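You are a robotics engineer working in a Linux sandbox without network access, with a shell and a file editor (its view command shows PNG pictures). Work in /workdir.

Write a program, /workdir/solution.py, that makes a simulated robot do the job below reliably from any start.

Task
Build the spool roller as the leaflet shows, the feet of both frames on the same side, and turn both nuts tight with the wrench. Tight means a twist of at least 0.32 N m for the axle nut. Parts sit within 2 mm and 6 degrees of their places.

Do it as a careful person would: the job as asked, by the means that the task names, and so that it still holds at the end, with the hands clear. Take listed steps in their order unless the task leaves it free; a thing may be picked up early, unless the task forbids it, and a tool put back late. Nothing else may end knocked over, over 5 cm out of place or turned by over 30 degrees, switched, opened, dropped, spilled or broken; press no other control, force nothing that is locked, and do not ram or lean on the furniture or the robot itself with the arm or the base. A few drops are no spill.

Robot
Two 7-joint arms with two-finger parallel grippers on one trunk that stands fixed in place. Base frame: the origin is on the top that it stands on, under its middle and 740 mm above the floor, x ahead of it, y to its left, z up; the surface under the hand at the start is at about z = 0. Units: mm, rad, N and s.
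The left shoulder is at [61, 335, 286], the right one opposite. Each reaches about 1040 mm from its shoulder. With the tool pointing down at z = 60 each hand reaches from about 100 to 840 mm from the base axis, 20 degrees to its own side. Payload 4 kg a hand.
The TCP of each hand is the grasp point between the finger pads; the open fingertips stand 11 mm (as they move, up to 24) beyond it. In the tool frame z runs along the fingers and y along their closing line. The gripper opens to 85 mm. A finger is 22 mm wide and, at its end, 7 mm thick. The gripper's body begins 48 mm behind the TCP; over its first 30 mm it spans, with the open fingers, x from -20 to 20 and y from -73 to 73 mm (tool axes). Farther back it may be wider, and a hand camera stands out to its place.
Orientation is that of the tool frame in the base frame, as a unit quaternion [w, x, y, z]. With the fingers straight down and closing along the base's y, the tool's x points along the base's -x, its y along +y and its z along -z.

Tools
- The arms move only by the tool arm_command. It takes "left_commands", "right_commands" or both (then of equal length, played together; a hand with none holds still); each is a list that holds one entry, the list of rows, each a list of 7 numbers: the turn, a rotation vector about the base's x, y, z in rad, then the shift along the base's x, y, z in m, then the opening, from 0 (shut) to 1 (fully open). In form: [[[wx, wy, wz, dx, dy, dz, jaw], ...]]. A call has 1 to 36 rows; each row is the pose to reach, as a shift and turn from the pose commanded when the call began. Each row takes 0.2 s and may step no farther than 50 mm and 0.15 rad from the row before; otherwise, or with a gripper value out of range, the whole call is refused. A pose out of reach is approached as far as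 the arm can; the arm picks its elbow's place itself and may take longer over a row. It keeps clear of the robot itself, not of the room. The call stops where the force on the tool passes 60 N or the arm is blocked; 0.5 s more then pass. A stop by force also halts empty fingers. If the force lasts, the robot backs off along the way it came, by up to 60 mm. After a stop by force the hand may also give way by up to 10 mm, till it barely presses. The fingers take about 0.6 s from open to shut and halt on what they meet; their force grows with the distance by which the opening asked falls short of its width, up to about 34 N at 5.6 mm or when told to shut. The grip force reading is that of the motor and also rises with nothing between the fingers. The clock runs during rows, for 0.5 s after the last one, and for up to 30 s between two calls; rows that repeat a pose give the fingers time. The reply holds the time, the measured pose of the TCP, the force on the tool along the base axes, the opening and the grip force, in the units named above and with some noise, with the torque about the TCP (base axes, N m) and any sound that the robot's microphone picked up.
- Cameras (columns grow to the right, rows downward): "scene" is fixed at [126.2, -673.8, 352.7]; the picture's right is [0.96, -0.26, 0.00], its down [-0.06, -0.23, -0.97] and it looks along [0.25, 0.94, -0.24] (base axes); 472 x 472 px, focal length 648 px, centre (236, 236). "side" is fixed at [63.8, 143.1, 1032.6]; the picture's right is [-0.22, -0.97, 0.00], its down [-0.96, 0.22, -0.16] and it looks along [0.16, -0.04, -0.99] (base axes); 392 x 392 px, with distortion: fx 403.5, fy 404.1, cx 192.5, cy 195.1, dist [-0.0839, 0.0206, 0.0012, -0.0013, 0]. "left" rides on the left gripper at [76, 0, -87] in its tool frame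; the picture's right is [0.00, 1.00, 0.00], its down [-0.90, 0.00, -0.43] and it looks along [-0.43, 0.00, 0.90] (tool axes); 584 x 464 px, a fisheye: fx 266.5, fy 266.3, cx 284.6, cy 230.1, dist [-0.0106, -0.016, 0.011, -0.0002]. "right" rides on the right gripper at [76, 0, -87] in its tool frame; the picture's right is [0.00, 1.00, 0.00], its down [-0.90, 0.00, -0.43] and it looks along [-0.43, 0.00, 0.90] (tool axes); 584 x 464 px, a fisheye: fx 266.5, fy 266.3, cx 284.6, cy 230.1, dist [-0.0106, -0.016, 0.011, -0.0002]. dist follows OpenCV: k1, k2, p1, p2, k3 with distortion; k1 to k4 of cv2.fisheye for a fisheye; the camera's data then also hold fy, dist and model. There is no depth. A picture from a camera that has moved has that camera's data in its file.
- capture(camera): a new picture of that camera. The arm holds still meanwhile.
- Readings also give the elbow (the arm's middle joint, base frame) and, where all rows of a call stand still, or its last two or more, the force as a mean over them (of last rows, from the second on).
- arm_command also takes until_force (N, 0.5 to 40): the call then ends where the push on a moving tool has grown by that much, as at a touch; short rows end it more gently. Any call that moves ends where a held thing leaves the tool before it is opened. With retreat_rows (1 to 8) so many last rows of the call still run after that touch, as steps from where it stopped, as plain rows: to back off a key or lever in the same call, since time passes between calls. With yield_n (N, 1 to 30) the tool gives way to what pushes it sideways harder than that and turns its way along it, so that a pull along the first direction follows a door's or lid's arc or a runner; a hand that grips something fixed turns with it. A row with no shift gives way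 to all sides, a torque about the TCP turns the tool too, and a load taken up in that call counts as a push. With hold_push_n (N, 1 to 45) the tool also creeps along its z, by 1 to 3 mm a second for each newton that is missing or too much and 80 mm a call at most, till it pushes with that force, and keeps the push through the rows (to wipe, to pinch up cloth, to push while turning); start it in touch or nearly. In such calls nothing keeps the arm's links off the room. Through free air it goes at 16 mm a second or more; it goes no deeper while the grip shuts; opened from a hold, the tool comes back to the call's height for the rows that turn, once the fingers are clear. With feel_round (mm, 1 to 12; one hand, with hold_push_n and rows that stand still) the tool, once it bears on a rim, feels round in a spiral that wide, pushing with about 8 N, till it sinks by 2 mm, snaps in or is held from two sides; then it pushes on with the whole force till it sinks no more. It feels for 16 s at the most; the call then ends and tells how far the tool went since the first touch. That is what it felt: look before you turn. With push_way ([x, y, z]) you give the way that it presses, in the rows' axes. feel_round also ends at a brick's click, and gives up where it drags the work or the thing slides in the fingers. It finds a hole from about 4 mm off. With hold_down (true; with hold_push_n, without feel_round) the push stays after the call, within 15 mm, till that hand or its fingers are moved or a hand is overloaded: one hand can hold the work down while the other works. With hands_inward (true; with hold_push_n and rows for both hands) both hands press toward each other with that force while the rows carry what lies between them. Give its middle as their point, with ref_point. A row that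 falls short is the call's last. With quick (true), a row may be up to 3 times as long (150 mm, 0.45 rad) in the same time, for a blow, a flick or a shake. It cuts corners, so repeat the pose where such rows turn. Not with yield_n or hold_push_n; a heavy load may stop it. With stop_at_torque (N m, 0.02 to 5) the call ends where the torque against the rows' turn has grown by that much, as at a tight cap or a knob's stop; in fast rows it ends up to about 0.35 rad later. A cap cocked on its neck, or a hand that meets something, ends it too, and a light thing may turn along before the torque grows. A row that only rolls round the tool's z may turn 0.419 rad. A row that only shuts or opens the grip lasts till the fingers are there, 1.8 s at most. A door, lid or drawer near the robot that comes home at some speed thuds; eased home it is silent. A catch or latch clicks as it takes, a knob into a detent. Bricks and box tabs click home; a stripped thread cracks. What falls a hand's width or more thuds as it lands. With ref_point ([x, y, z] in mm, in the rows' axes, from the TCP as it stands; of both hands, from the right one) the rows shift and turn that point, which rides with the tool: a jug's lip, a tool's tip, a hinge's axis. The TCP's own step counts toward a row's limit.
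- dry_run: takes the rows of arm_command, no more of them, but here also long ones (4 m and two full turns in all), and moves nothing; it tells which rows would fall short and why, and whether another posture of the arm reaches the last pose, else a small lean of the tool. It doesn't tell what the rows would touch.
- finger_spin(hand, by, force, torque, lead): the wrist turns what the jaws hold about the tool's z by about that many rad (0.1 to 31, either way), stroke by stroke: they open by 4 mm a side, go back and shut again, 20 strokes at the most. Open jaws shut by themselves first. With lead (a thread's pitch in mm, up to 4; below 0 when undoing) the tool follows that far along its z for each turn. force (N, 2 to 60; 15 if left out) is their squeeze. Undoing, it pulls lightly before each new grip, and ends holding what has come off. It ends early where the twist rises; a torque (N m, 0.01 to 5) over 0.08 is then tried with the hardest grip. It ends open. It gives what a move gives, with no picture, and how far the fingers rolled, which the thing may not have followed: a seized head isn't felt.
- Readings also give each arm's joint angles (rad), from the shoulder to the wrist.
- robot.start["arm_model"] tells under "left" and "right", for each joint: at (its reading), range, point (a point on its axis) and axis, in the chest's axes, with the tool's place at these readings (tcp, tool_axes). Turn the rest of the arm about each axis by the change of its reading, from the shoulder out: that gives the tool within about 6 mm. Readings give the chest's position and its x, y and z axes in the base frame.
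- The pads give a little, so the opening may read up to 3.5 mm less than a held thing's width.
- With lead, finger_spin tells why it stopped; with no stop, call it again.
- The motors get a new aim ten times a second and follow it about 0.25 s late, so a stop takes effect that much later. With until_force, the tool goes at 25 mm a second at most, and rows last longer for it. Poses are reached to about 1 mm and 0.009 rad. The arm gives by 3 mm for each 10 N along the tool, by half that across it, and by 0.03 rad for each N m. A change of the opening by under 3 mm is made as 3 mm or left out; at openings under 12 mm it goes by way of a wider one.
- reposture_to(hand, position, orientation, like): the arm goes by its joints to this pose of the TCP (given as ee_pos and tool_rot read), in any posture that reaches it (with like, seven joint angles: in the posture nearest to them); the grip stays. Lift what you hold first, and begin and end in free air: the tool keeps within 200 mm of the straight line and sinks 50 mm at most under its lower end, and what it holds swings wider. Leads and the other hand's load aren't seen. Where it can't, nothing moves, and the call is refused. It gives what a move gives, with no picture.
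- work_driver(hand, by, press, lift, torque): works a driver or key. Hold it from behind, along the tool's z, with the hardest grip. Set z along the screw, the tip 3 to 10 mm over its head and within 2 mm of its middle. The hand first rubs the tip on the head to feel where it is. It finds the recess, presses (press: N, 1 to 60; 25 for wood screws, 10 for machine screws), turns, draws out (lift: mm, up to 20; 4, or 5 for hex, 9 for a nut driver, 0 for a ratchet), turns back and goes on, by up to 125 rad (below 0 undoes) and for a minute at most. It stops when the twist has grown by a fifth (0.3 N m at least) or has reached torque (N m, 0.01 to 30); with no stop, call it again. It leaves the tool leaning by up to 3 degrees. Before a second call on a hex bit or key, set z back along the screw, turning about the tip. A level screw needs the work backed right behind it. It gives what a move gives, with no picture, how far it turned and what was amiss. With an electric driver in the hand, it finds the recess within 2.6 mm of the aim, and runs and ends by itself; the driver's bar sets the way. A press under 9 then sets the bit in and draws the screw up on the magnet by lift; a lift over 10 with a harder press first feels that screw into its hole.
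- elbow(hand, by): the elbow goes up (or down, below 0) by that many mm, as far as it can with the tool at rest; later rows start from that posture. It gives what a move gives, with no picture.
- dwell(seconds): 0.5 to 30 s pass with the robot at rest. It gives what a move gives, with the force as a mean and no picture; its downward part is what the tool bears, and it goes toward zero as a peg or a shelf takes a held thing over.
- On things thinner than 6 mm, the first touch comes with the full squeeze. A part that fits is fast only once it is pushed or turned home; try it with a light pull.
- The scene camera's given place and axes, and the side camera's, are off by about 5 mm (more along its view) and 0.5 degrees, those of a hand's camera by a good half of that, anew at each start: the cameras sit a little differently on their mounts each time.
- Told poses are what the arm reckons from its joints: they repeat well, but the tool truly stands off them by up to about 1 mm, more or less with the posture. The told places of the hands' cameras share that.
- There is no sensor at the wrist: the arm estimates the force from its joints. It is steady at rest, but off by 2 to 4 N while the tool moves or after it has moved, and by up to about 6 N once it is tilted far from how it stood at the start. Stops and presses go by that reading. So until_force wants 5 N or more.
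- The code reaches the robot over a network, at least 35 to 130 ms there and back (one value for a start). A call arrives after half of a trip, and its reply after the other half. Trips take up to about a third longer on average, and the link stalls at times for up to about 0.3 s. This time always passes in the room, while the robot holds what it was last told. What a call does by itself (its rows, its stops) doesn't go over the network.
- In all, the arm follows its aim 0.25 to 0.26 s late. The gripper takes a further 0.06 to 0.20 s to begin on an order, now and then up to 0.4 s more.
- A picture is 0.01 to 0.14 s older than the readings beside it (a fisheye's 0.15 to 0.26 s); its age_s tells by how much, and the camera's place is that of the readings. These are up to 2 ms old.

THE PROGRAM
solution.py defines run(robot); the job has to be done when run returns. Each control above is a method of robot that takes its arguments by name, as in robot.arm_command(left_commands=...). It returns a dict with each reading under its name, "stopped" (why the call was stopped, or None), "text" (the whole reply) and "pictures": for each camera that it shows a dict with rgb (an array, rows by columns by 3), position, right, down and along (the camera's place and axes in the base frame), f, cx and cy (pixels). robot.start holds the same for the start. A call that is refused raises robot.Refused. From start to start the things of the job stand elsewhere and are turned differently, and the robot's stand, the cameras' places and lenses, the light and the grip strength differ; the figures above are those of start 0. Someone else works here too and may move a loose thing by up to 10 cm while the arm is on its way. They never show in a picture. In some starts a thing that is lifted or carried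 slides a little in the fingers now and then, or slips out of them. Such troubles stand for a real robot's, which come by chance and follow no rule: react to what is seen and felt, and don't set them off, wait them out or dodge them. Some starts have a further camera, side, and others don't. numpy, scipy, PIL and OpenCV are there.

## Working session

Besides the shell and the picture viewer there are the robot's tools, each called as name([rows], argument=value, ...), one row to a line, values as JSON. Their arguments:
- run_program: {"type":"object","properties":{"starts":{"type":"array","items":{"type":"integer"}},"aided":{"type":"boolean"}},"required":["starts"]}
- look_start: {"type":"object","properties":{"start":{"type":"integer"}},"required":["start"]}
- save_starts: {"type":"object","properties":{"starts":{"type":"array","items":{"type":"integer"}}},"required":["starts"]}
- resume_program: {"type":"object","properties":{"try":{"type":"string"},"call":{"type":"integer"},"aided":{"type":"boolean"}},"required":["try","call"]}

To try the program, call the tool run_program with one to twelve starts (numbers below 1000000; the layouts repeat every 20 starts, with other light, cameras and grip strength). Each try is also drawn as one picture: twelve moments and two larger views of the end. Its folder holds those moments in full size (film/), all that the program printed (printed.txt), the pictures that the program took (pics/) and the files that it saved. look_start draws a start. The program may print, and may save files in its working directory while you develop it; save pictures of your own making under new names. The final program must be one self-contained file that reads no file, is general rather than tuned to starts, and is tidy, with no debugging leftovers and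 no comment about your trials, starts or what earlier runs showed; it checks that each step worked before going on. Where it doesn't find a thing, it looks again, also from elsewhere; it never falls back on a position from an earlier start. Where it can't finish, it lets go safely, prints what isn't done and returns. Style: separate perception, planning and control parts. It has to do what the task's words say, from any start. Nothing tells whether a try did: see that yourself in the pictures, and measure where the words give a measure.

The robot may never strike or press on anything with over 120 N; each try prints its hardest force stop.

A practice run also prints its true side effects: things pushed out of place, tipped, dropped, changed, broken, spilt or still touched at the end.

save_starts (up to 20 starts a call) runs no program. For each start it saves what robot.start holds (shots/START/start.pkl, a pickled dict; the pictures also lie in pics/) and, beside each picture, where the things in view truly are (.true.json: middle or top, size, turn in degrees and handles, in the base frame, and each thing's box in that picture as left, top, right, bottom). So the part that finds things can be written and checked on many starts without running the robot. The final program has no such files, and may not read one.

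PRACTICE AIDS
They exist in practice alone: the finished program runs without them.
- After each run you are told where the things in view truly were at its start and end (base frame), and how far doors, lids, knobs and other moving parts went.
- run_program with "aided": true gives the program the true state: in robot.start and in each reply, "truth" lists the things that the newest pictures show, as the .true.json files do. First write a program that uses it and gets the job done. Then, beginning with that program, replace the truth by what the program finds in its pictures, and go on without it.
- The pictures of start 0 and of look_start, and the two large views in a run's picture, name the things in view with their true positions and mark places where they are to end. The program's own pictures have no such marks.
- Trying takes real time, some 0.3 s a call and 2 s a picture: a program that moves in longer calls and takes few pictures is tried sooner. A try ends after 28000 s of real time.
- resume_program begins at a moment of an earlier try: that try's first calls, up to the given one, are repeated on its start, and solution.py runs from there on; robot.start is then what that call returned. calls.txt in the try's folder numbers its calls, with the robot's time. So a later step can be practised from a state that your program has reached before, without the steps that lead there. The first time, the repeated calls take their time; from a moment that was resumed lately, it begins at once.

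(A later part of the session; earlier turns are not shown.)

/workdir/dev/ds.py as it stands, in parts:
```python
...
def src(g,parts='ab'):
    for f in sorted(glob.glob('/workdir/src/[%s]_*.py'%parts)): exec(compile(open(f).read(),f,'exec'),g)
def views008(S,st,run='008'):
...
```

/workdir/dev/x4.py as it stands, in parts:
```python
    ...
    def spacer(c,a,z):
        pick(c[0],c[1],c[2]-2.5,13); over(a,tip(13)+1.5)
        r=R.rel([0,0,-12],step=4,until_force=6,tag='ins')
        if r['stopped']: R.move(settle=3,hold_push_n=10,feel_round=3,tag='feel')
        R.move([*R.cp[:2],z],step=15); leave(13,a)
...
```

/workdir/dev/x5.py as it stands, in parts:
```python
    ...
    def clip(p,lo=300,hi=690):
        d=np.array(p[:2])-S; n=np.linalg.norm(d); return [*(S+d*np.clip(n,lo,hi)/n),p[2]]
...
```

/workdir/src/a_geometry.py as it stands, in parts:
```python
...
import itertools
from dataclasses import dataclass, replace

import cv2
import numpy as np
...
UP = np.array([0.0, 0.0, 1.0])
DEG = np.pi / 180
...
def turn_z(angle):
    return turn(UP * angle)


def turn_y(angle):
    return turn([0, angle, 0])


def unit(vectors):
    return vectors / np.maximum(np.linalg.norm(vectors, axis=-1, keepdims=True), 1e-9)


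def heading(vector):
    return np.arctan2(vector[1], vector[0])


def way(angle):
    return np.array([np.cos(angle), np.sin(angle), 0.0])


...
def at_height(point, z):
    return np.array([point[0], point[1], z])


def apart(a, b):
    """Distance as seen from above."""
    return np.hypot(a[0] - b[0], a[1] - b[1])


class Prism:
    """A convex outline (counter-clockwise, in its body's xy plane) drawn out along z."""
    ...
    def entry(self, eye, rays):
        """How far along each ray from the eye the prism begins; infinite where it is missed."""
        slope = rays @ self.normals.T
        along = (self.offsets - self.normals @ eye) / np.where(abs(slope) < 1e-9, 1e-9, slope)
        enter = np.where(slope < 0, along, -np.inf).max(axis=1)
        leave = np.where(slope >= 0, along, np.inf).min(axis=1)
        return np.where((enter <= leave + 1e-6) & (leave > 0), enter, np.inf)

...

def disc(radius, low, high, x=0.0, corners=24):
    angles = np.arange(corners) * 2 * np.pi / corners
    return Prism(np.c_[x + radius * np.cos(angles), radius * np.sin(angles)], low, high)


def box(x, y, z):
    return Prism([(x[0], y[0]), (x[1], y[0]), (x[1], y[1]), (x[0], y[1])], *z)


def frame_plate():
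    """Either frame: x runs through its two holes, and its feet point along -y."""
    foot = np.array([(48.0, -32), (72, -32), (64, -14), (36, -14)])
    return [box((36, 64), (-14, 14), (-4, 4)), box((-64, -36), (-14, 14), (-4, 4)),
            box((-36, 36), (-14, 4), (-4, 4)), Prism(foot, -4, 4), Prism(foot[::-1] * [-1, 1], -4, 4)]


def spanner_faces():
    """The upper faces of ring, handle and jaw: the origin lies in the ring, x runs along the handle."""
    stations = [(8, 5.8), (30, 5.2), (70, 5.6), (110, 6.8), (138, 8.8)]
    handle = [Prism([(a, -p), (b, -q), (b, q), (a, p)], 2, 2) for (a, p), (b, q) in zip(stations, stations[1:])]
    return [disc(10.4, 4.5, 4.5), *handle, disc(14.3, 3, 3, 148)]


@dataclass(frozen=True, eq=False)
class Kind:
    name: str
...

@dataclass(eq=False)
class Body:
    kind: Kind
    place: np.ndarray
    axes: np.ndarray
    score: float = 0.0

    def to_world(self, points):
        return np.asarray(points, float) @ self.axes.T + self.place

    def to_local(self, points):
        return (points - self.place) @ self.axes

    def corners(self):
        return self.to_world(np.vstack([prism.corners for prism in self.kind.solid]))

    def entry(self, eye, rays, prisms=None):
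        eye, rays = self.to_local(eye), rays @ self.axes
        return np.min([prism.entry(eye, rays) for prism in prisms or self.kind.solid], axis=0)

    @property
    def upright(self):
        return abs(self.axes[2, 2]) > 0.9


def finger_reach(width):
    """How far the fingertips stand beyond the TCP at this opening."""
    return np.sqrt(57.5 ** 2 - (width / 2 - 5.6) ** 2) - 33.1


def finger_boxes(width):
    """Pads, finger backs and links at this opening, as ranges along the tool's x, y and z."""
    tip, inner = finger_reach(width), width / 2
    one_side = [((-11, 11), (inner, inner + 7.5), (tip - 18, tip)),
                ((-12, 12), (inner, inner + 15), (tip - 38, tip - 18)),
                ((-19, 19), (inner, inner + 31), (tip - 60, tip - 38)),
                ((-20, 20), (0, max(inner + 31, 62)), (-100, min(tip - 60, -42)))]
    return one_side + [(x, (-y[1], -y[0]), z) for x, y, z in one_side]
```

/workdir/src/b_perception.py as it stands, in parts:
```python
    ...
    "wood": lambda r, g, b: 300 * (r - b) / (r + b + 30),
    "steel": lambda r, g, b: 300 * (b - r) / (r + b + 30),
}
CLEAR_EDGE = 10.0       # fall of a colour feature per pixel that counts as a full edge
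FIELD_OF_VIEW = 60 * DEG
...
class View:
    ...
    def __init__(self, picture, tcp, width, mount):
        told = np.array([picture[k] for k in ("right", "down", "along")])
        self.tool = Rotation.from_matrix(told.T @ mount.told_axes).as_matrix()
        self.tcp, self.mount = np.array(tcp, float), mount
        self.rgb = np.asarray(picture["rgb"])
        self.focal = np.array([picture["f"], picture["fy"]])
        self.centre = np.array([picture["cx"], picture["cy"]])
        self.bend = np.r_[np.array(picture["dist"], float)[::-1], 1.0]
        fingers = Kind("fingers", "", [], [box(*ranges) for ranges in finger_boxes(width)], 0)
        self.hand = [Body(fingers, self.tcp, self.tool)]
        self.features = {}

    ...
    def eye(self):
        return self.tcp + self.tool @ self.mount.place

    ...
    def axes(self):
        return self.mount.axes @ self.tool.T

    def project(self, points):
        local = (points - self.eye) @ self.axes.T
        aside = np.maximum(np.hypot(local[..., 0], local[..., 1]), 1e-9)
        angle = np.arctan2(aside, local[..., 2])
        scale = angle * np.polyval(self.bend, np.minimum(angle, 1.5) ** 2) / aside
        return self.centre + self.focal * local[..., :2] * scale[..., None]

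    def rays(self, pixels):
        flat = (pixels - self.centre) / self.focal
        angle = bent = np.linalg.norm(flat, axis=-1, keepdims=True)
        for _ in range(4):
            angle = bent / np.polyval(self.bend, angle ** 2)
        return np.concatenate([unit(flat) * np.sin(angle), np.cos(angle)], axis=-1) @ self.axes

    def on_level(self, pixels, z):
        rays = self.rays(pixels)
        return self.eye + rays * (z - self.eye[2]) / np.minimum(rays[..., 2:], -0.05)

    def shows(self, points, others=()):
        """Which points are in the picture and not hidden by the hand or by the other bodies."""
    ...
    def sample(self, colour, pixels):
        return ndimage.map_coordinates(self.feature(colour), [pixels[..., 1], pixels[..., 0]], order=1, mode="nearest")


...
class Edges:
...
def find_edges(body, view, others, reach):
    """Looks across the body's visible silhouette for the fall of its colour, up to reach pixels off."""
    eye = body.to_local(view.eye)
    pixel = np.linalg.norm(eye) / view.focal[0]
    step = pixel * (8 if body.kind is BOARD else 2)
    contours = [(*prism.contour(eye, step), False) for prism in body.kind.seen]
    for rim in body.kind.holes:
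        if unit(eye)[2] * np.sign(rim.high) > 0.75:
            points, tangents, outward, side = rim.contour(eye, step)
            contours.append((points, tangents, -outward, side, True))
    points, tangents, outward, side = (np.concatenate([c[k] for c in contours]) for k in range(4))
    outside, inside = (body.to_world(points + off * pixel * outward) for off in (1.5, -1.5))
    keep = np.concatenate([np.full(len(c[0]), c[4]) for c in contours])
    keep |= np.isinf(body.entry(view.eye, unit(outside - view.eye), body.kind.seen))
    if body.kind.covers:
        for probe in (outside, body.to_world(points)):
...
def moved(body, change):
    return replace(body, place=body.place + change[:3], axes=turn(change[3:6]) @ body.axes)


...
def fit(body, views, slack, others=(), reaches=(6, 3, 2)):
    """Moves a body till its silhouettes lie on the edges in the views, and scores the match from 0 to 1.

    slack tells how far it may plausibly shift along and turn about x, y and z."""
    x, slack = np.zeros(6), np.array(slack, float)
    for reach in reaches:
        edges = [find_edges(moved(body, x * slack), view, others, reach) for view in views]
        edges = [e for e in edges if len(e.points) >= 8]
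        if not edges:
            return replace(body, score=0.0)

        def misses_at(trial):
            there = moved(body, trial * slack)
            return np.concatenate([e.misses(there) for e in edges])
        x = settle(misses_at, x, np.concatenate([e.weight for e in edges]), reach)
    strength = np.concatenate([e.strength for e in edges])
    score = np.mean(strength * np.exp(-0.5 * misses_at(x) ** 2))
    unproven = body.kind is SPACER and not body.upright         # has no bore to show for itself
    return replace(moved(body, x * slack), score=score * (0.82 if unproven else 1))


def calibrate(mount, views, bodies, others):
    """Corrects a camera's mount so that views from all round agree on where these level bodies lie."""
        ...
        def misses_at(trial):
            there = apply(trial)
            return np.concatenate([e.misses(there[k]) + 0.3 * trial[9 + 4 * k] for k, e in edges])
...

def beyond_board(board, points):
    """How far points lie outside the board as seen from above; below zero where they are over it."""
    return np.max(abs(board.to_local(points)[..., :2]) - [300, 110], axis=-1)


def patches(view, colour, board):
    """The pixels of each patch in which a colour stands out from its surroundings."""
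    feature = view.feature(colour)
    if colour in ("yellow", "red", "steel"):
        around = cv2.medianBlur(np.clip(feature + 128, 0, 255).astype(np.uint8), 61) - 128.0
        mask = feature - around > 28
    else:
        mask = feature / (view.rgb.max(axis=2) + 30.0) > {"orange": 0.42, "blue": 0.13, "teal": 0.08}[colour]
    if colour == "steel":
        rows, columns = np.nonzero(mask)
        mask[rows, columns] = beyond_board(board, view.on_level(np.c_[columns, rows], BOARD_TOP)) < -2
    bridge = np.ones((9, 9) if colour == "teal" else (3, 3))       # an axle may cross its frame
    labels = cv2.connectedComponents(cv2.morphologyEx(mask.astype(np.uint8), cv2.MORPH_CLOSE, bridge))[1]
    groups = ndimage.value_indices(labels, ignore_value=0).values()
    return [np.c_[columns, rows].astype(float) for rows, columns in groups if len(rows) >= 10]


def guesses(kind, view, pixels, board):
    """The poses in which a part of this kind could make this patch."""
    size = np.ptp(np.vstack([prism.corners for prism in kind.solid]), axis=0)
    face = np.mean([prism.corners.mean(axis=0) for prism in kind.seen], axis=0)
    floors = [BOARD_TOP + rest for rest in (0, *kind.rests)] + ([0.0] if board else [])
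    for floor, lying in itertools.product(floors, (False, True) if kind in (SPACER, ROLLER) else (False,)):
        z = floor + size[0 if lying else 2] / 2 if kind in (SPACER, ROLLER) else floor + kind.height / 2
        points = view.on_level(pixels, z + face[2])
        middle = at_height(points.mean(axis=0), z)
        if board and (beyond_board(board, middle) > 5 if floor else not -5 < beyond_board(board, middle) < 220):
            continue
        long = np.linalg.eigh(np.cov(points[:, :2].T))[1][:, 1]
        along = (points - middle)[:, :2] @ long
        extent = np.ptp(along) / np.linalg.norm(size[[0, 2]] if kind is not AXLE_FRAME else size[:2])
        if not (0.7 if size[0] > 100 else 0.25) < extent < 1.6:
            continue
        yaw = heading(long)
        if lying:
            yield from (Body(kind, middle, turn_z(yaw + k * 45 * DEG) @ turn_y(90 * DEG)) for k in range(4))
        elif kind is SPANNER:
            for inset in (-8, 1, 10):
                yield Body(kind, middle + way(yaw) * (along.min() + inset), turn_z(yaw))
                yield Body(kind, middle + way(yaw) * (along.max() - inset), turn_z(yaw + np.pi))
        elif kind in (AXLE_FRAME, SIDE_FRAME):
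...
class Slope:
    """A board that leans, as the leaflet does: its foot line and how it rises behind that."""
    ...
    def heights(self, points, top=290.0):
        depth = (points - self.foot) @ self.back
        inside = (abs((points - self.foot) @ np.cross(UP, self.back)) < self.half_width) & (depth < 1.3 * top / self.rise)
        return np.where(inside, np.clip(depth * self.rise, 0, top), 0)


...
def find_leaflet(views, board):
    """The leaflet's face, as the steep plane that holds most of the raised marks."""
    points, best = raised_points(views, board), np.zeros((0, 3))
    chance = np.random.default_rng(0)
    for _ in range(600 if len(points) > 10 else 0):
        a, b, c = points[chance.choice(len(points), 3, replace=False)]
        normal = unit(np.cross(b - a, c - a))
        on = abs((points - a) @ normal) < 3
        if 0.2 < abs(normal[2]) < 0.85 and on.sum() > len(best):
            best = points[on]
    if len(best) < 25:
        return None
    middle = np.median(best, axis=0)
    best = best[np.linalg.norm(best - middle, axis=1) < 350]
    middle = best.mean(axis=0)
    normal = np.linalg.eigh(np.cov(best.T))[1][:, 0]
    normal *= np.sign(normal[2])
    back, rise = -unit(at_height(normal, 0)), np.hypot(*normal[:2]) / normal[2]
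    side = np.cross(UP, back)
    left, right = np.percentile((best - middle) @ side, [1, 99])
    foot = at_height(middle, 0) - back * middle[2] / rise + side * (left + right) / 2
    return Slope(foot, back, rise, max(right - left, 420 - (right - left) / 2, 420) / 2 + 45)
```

View /workdir/pics/m1.png

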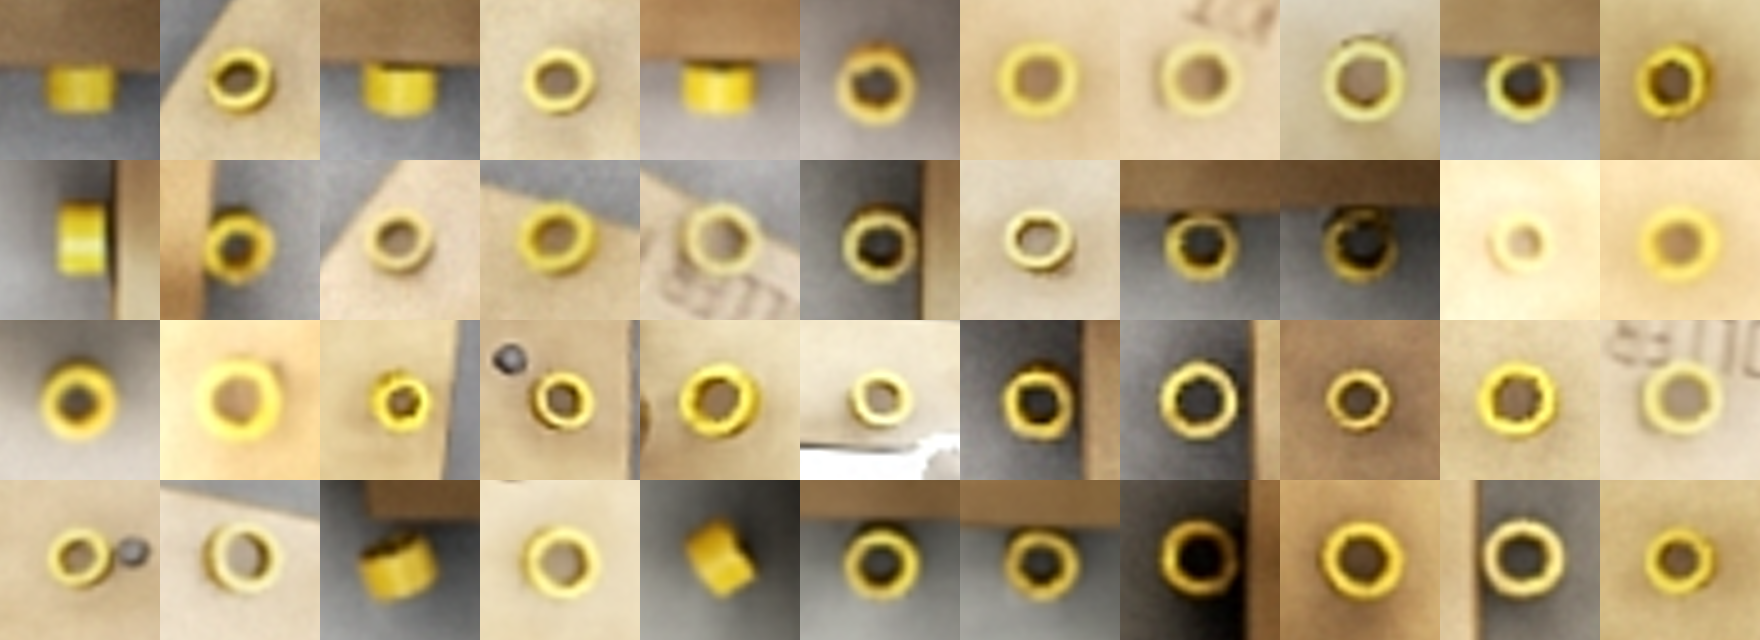

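```bash
cd /workdir; python3 - <<'E'
a=open('src/a_geometry.py').read()
a=a.replace("from dataclasses import dataclass, replace\n","from dataclasses import dataclass, replace\nfrom functools import cached_property, lru_cache\n")
i=a.index('@dataclass(frozen=True, eq=False)\nclass Kind'); j=a.index('@dataclass(eq=False)\nclass Body')
a=a[:i]+'''@dataclass(eq=False)
class Kind:
    name: str
    colour: str             # the colour feature that sets it off
    seen: list              # the prisms that show this colour
    solid: list             # the prisms that take up room
    height: float = 0.0
    width: float = 0.0      # between the fingers
    holders: tuple = ()     # where the board has a peg or rest for it: x, y, height of its middle, yaw
    holes: tuple = ()       # rims in its upper face inside which the colour ends
    covers: tuple = ()      # those of its solid prisms that may hide the coloured ones

    @cached_property
    def corners(self):
        return np.vstack([prism.corners for prism in self.solid])


BOARD_TOP = 14.0
AXLE_TIP = 126.0
AXLE_X = (-50.0, 50.0)
THREAD_PITCH = 1.25

AXLES = [disc(4, 4, 108, x, corners=12) for x in AXLE_X]
NEST = [box(x, y, (-4, 3)) for x, y in (((-31, 31), (4.3, 12)), ((-31, 31), (-22, -14.3)),
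                                        ((64.3, 72), (-13, 10)), ((-72, -64.3), (-13, 10)))]
SPOOL = [disc(18, -34, -30), disc(16, -30, 30), disc(18, 30, 34)]
AXLE_FRAME = Kind("axle frame", "teal", frame_plate(), frame_plate() + AXLES + NEST, 8, covers=(*AXLES, *NEST))
SIDE_FRAME = Kind("side frame", "blue", frame_plate(), frame_plate(), 8, 18, ((200, 75, 28, 0),))
SPACER = Kind("spacer", "yellow", [disc(6.5, -4, 4)], [disc(6.5, -4, 4)], 8, 13)
ROLLER = Kind("roller", "orange", SPOOL, SPOOL, 68, 36)
BEARING = Kind("bearing", "red", [disc(9.1, 3.5, 3.5)], [disc(11, -3.5, 3.5)], 7, 22,
               tuple((x, -15, 22.5, 0) for x in (-118, -168, -218, -268)), (disc(6.1, 3.5, 3.5),))
NUT = Kind("nut", "steel", [disc(7.5, 3.25, 3.25, corners=6)], [disc(7.5, -3.25, 3.25, corners=6)], 6.5, 13,
           tuple((x, 0, 25.25, 30 * DEG) for x in (150, 205)))
SPANNER = Kind("spanner", "steel", spanner_faces(),
               [disc(10.4, -4.5, 4.5), box((9, 138), (-6, 6), (-2, 2)), disc(14.5, -3, 3, 148)], 9, 11.5,
               ((119, -68, 28, 0),), (disc(7.2, 4.5, 4.5),))
PLANK = box((-300, 300), (-110, 110), (-7, 7))
FIXTURES = ([disc(3.5, 7, 18, x, y, 8) for x, y, *_ in BEARING.holders + NUT.holders]
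            + [disc(3.7, 7, 18, x, -74, 8) for x in (-136, -180, -224, -268)]
            + [box((x - 5, x + 5), (-81, -55), (7, 19)) for x in (160, 228)]
            + [box((x - 5, x + 5), (57, 83), (7, 17)) for x in (178, 222)])
BOARD = Kind("board", "wood", [PLANK], [PLANK, *FIXTURES], BOARD_TOP)

# The leaflet's steps: each kind of part with the height of its middle, and where along the frame it goes.
STEPS = [(SPACER, 26.0, AXLE_X), (BEARING, 33.5, AXLE_X), (ROLLER, 65.0, AXLE_X), (BEARING, 96.5, AXLE_X),
         (SPACER, 104.0, AXLE_X), (SIDE_FRAME, 112.0, (0.0,)), (NUT, 119.25, AXLE_X)]


'''+a[j:]
a=a.replace('''def disc(radius, low, high, x=0.0, corners=24):
    angles = np.arange(corners) * 2 * np.pi / corners
    return Prism(np.c_[x + radius * np.cos(angles), radius * np.sin(angles)], low, high)''','''def circle(radius, count):
    angles = np.arange(count) * 2 * np.pi / count
    return radius * np.c_[np.cos(angles), np.sin(angles), np.zeros(count)]


def disc(radius, low, high, x=0.0, y=0.0, corners=24):
    return Prism(circle(radius, corners)[:, :2] + [x, y], low, high)''')
a=a.replace("        return self.to_world(np.vstack([prism.corners for prism in self.kind.solid]))","        return self.to_world(self.kind.corners)")
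a=a.replace('''    @property
    def upright(self):
        return abs(self.axes[2, 2]) > 0.9
''','''    def within(self, carrier):
        """The same body in the axes of something that has a place and axes."""
        return replace(self, place=(self.place - carrier.place) @ carrier.axes, axes=carrier.axes.T @ self.axes)

    def carried_by(self, carrier):
        return replace(self, place=carrier.axes @ self.place + carrier.place, axes=carrier.axes @ self.axes)

    @property
    def upright(self):
        return abs(self.axes[2, 2]) > 0.9

    @property
    def yaw(self):
        return heading(self.axes[:, 0])
''')
a=a.replace('''def finger_reach(width):''','''def beyond_board(board, points):
    """How far points lie outside the board as seen from above; below zero where they are over it."""
    return np.max(abs(board.to_local(points)[..., :2]) - PLANK.outline.max(axis=0), axis=-1)


def floor_under(board, point):
    return BOARD_TOP if beyond_board(board, point) < 1.5 else 0.0


def finger_reach(width):''')
a=a.replace('''def finger_boxes(width):
    """Pads, finger backs and links at this opening, as ranges along the tool's x, y and z."""
    tip, inner = finger_reach(width), width / 2
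    one_side = [((-11, 11), (inner, inner + 7.5), (tip - 18, tip)),
                ((-12, 12), (inner, inner + 15), (tip - 38, tip - 18)),
                ((-19, 19), (inner, inner + 31), (tip - 60, tip - 38)),
                ((-20, 20), (0, max(inner + 31, 62)), (-100, min(tip - 60, -42)))]
    return one_side + [(x, (-y[1], -y[0]), z) for x, y, z in one_side]
''','''def finger_boxes(width, wider=0.0):
    """Pads, finger backs and links from this opening to a wider one, as ranges along the tool's x, y and z."""
    tip, inner, outer = finger_reach(width), width / 2, max(width, wider) / 2
    one_side = [((-11, 11), (inner, outer + 7.5), (tip - 18, tip)),
                ((-12, 12), (inner, outer + 15), (tip - 38, tip - 18)),
                ((-19, 19), (inner, outer + 31), (tip - 60, tip - 38)),
                ((-20, 20), (0, max(outer + 31, 62)), (-100, min(tip - 60, -42)))]
    return [(x, side, z) for x, y, z in one_side for side in (y, (-y[1], -y[0]))]
''')
open('src/a_geometry.py','w').write(a)

b=open('src/b_perception.py').read()
b=b.replace('''[box(*ranges) for ranges in finger_boxes(width)], 0)''','''[box(*ranges) for ranges in finger_boxes(width)])''')
b=b.replace('''        if unit(eye)[2] * np.sign(rim.high) > 0.75:''','''        if unit(eye)[2] > 0.7:''')
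b=b.replace('''    score = np.mean(strength * np.exp(-0.5 * misses_at(x) ** 2))
    unproven = body.kind is SPACER and not body.upright         # has no bore to show for itself
    return replace(moved(body, x * slack), score=score * (0.82 if unproven else 1))''','''    return replace(moved(body, x * slack), score=np.mean(strength * np.exp(-0.5 * misses_at(x) ** 2)))''')
i=b.index('def beyond_board'); j=b.index('@dataclass\nclass Slope')
b=b[:i]+'''def patches(view, colour, board):
    """The pixels of each patch in which a colour stands out from its surroundings."""
    feature = view.feature(colour)
    if colour in ("yellow", "red", "steel"):
        around = cv2.medianBlur(np.clip(feature + 128, 0, 255).astype(np.uint8), 61) - 128.0
        mask = feature - around > (np.maximum(-0.35 * around, 10) if colour == "steel" else 24)
    else:
        mask = feature / (view.rgb.max(axis=2) + 30.0) > {"orange": 0.42, "blue": 0.13, "teal": 0.08}[colour]
    if colour == "steel":
        rows, columns = np.nonzero(mask)
        mask[rows, columns] = beyond_board(board, view.on_level(np.c_[columns, rows], BOARD_TOP)) < -2
    bridge = np.ones((9, 9) if colour == "teal" else (3, 3))       # an axle may cross its frame
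    labels = cv2.connectedComponents(cv2.morphologyEx(mask.astype(np.uint8), cv2.MORPH_CLOSE, bridge))[1]
    groups = ndimage.value_indices(labels, ignore_value=0).values()
    return [np.c_[columns, rows].astype(float) for rows, columns in groups if len(rows) >= 10]


def lying_guesses(kind, middle, yaw=0.0):
    return [Body(kind, middle, turn_z(yaw + k * 45 * DEG) @ turn_y(90 * DEG)) for k in range(4)]


def guesses(kind, view, pixels, board):
    """The poses in which a part of this kind, on the board or on the table, could make this patch."""
    size = np.ptp(kind.corners, axis=0)
    face = np.mean([(prism.low + prism.high) / 2 for prism in kind.seen])
    floors = (BOARD_TOP, 0.0) if board else (BOARD_TOP,)
    for floor, lying in itertools.product(floors, (False, True) if kind in (SPACER, ROLLER) else (False,)):
        z = floor + (kind.width if lying else kind.height) / 2
        points = view.on_level(pixels, z + face)
        middle = at_height(points.mean(axis=0), z)
        if board and (beyond_board(board, middle) > 5 if floor else not -5 < beyond_board(board, middle) < 220):
            continue
        long = np.linalg.eigh(np.cov(points[:, :2].T))[1][:, 1]
        along, yaw = (points - middle)[:, :2] @ long, heading(long)
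        if not (0.7 if size[0] > 100 else 0.25) < np.ptp(along) / np.hypot(size[0], kind.height) < 1.6:
            continue
        if lying:
            yield from lying_guesses(kind, middle, yaw)
        elif kind is SPANNER:
            for inset in (-8, 1, 10, 19):
                yield Body(kind, middle + way(yaw) * (along.min() + inset), turn_z(yaw))
                yield Body(kind, middle + way(yaw) * (along.max() - inset), turn_z(yaw + np.pi))
        elif kind in (AXLE_FRAME, SIDE_FRAME):
            yield from (Body(kind, middle + turn_z(a) @ [0, 8, 0], turn_z(a)) for a in (yaw, yaw + np.pi))
        else:
            yield from (Body(kind, middle, turn_z(a * DEG)) for a in ((0, 20, 40) if kind is NUT else (0,)))


def slack_of(body, shift=4.0, lift=0.0):
    """How a part may differ from a guess: a lying roller may also rest aslant on an edge."""
    if body.kind is ROLLER and not body.upright:
        return shift, shift, 5 * lift, 0.1 * lift, 0.1 * lift, 0.2
    spins = not body.upright or body.kind not in (SPACER, BEARING, ROLLER)
    return shift, shift, lift, 0, 0, 0.2 * spins


def best_of(bodies):
    return max(bodies, key=lambda body: body.score, default=None)


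def spacer_attitude(spacer, views, board, others):
    """Refits a spacer as standing or as lying, by whether its dark bore shows from above."""
    view = max(views, key=lambda v: v.shows(spacer.place[None], others)[0] * unit(v.eye - spacer.place)[2])
    floor = floor_under(board, spacer.place)
    standing = Body(SPACER, at_height(spacer.place, floor + SPACER.height / 2), np.eye(3))
    face = fit(standing, [view], slack_of(standing, 2), others, (4, 2))
    rim, bore = (view.sample("light", view.project(face.place + circle(r, 12) + 4 * UP)) for r in (5.4, 2))
    if np.median(rim) - bore.mean() > 20:
        return fit(face, views, slack_of(face, 2), others, (3, 2))
    lying = lying_guesses(SPACER, at_height(face.place, floor + SPACER.width / 2))
    return best_of(fit(body, views, slack_of(body, 2), others, (4, 3, 2)) for body in lying)


def overlap(body, other):
    """Whether a body's middle lies in another one, or so close to it that both cannot be there."""
    local = other.to_local(body.place)
    return any(np.max(p.normals @ local - p.offsets) < 3.5 for p in other.kind.solid if p is not PLANK)


def search(kind, views, board, others, least=0.55):
    """All parts of a kind that the views show apart from the other bodies, the best match first."""
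    found = []
    for view in views:
        for pixels in patches(view, kind.colour, board):
            ray = view.rays(pixels.mean(axis=0, keepdims=True))
            if any(np.isfinite(body.entry(view.eye, ray)[0]) for body in [*found, *view.hand, *others]
                   if body.kind in (kind, view.hand[0].kind)):
                continue
            trials = [fit(body, [view], slack_of(body), others, (6, 3)) for body in guesses(kind, view, pixels, board)]
            trials = sorted((t for t in trials if t.score > 0.4), key=lambda t: -t.score)[:6]
            best = best_of(fit(t, views, slack_of(t, 2, 0.3), others, (3, 2)) for t in trials)
            if best and best.score > least and not any(overlap(best, body) for body in others):
                found.append(spacer_attitude(best, views, board, others) if kind is SPACER else best)
    found.sort(key=lambda body: -body.score)
    return [body for k, body in enumerate(found)
            if all(apart(body.place, better.place) > 0.8 * max(kind.width, 13) for better in found[:k])]


def board_under(frame, views, others):
    """The board, whose nest in the middle holds the axle frame."""
    guess = Body(BOARD, at_height(frame.place, BOARD_TOP / 2), turn_z(frame.yaw))
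    return fit(guess, views, (5, 5, 0, 0, 0, 0.02), others)


'''+b[j:]
b=b.replace('''    "steel": lambda r, g, b: 300 * (b - r) / (r + b + 30),
''','''    "steel": lambda r, g, b: 300 * (b - r) / (r + b + 30),
    "light": lambda r, g, b: (r + g) / 2,
''')
b=b.replace('''    return Slope(foot, back, rise, max(right - left, 420 - (right - left) / 2, 420) / 2 + 45)
''','''    return Slope(foot, back, rise, max(right - left, 420) / 2 + 45)


class Scene:
    """What is known of the table: board, axle frame, leaflet, the loose parts and those mounted."""

    def __init__(self):
        self.board = self.frame = self.leaflet = None
        self.loose = []
        self.mounted = []       # in the frame's own axes
        self.emptied = []       # holders whose part has been taken

    def bodies(self, without=None):
        fixed = [self.board, self.frame] + [part.carried_by(self.frame) for part in self.mounted] if self.frame else []
        return [body for body in fixed + self.loose if body is not without]

    def parts(self, kind):
        return [body for body in self.loose if body.kind is kind]

    def due(self, kind):
        """How many parts of a kind are still to be used."""
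        total = sum(len(places) for step, _, places in STEPS if step is kind) or 1
        return total - sum(part.kind is kind for part in self.mounted)

    def seat(self, kind, z, x):
        """A part as it would sit on the frame, in the frame's own axes."""
        return Body(kind, np.array([x, 0, z - BOARD_TOP - AXLE_FRAME.height / 2]), np.eye(3))

    def holder(self, kind, holder):
        x, y, z, yaw = holder
        return Body(kind, at_height(self.board.to_world([x, y, 0]), z), turn_z(self.board.yaw + yaw))

    def find_frame(self, views):
        """Finds the axle frame and the board under it; tells whether that worked."""
        others = [body for body in self.bodies() if body.kind not in (AXLE_FRAME, BOARD)]
        frames = [fit(self.frame, views, (6, 6, 0, 0, 0, 0.05), others, (10, 5, 3, 2))] if self.frame else []
        frame = best_of(frames + search(AXLE_FRAME, views, None, []))
        board = board_under(frame, views, []) if frame and frame.score > 0.5 else None
        if board and board.score > 0.3:
            self.frame, self.board = frame, board
            return True
        return False

    def find_parts(self, kind, views):
        """Looks for the loose parts of a kind, on their holders and elsewhere; tells whether all were found."""
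        self.loose = [body for body in self.loose if body.kind is not kind]
        for holder in kind.holders:
            if holder not in self.emptied:
                guess = self.holder(kind, holder)
                part = fit(guess, views, slack_of(guess, 2), self.bodies(), (3, 2))
                self.loose += [part] if part.score > 0.45 else []
        missing = self.due(kind) - len(self.parts(kind))
        if missing > 0:
            found = search(kind, views, self.board, self.bodies())
            self.loose += [part for part in found if not self.behind_leaflet(part.place)][:missing]
        return len(self.parts(kind)) >= self.due(kind)

    def behind_leaflet(self, point):
        return self.leaflet is not None and self.leaflet.heights(point) > 25

    def look_again(self, part, views):
        """Refits a loose part to fresh views, or finds where it has gone; None if they do not show it."""
        others = self.bodies(without=part)
        seen = fit(part, views, slack_of(part, 3, 0.3 * (len(views) > 1)), others)
        if part.kind is SPACER and len(views) == 1:
            seen = spacer_attitude(seen, views, self.board, others)
        if fit(seen, views[-1:], (0.3, 0.3, 0, 0, 0, 0), others, (2,)).score < (0.35 if part.kind is SPANNER else 0.45):
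            found = [body for body in search(part.kind, views[-1:], self.board, others)
                     if not self.behind_leaflet(body.place)]
            seen = min(found, key=lambda body: apart(body.place, part.place), default=None)
        self.loose = [body for body in self.loose if body is not part] + ([seen] if seen else [])
        return seen

    def take(self, part):
        self.loose.remove(part)
        self.emptied += [h for h in part.kind.holders if apart(self.holder(part.kind, h).place, part.place) < 5]
''')
open('src/b_perception.py','w').write(b)
E
cat > dev/t_surv.py <<'E'
from ds import *
import time
S=globals(); src(S)
NAMES={'spacer':'axle spacer','roller':'flanged roller','bearing':'skate bearing','nut':'axle nut','side frame':'side frame','spanner':'spanner'}
SC={}
for st in [int(a) for a in sys.argv[1:]] or (100,101,102,103,104,105,107,108,109,110,111):
    m,V,tr=views008(S,st); t0=time.time(); sc=Scene(); assert sc.find_frame(V[:1])
    sc.frame,sc.board=calibrate(m,V[:8],[sc.frame,sc.board],[]); sc.leaflet=find_leaflet(V[:4],sc.board); s=str(st)
    for k in (ROLLER,SIDE_FRAME,BEARING,SPANNER,NUT,SPACER):
        ok=sc.find_parts(k,V[1:4]); s+=' | '+k.name[:4]+('' if ok else ' MISSING')
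        for b in sc.parts(k):
            T=[t for t in tr if t['name']==NAMES[k.name]]; c=b.to_world([76 if k is SPANNER else 0,-9 if k is SIDE_FRAME else 0,0])
            t=min(T,key=lambda t:apart(t['centre'],c)); e=np.linalg.norm(c-t['centre'])
            s+=' %d'%(100*b.score)+(' E%.1f'%e if e>1.9 else '')+('' if b.upright==(abs(t['tilt']-90)>45) else ' ATT')
    print(s,'%.1fs'%(time.time()-t0))
E
cd dev; python3 t_surv.py
```

```text
100 | roll 81 69 | side 84 | bear 87 86 84 82 | span 57 | nut 77 84 | spac 91 87 82 80 2.0s
101 | roll 79 58 E3.0 | side 87 | bear 84 83 82 78 | span 53 | nut 75 75 | spac 86 76 74 72 2.3s
102 | roll 79 78 | side 88 | bear 89 92 88 84 | span 69 | nut 82 89 | spac 96 93 84 81 2.2s
103 | roll 75 75 | side 87 | bear 84 81 80 77 | span 60 | nut 74 83 | spac MISSING 84 82 78 2.1s
104 | roll 82 81 | side 88 | bear 86 88 85 83 | span 72 | nut 85 88 | spac 97 90 83 83 2.2s
105 | roll 80 79 E2.2 | side 87 | bear 85 85 84 81 | span 63 | nut 72 77 | spac 84 82 77 76 1.8s
107 | roll 81 78 | side 88 | bear 93 90 87 88 | span 64 | nut 84 88 | spac 94 93 91 89 1.8s
108 | roll 83 81 | side 91 | bear 92 90 88 89 | span 70 | nut 83 90 | spac 96 95 89 89 2.1s
109 | roll 81 77 | side 84 | bear 87 85 85 82 | span 68 | nut 84 85 | spac 89 85 85 84 1.8s
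110 | roll 79 72 | side 87 | bear 87 90 89 86 | span 69 | nut 78 86 | spac 90 87 84 70 2.0s
111 | roll 80 77 | side 89 | bear 84 88 87 84 | span 70 | nut 81 83 | spac 96 91 89 84 2.1s
```

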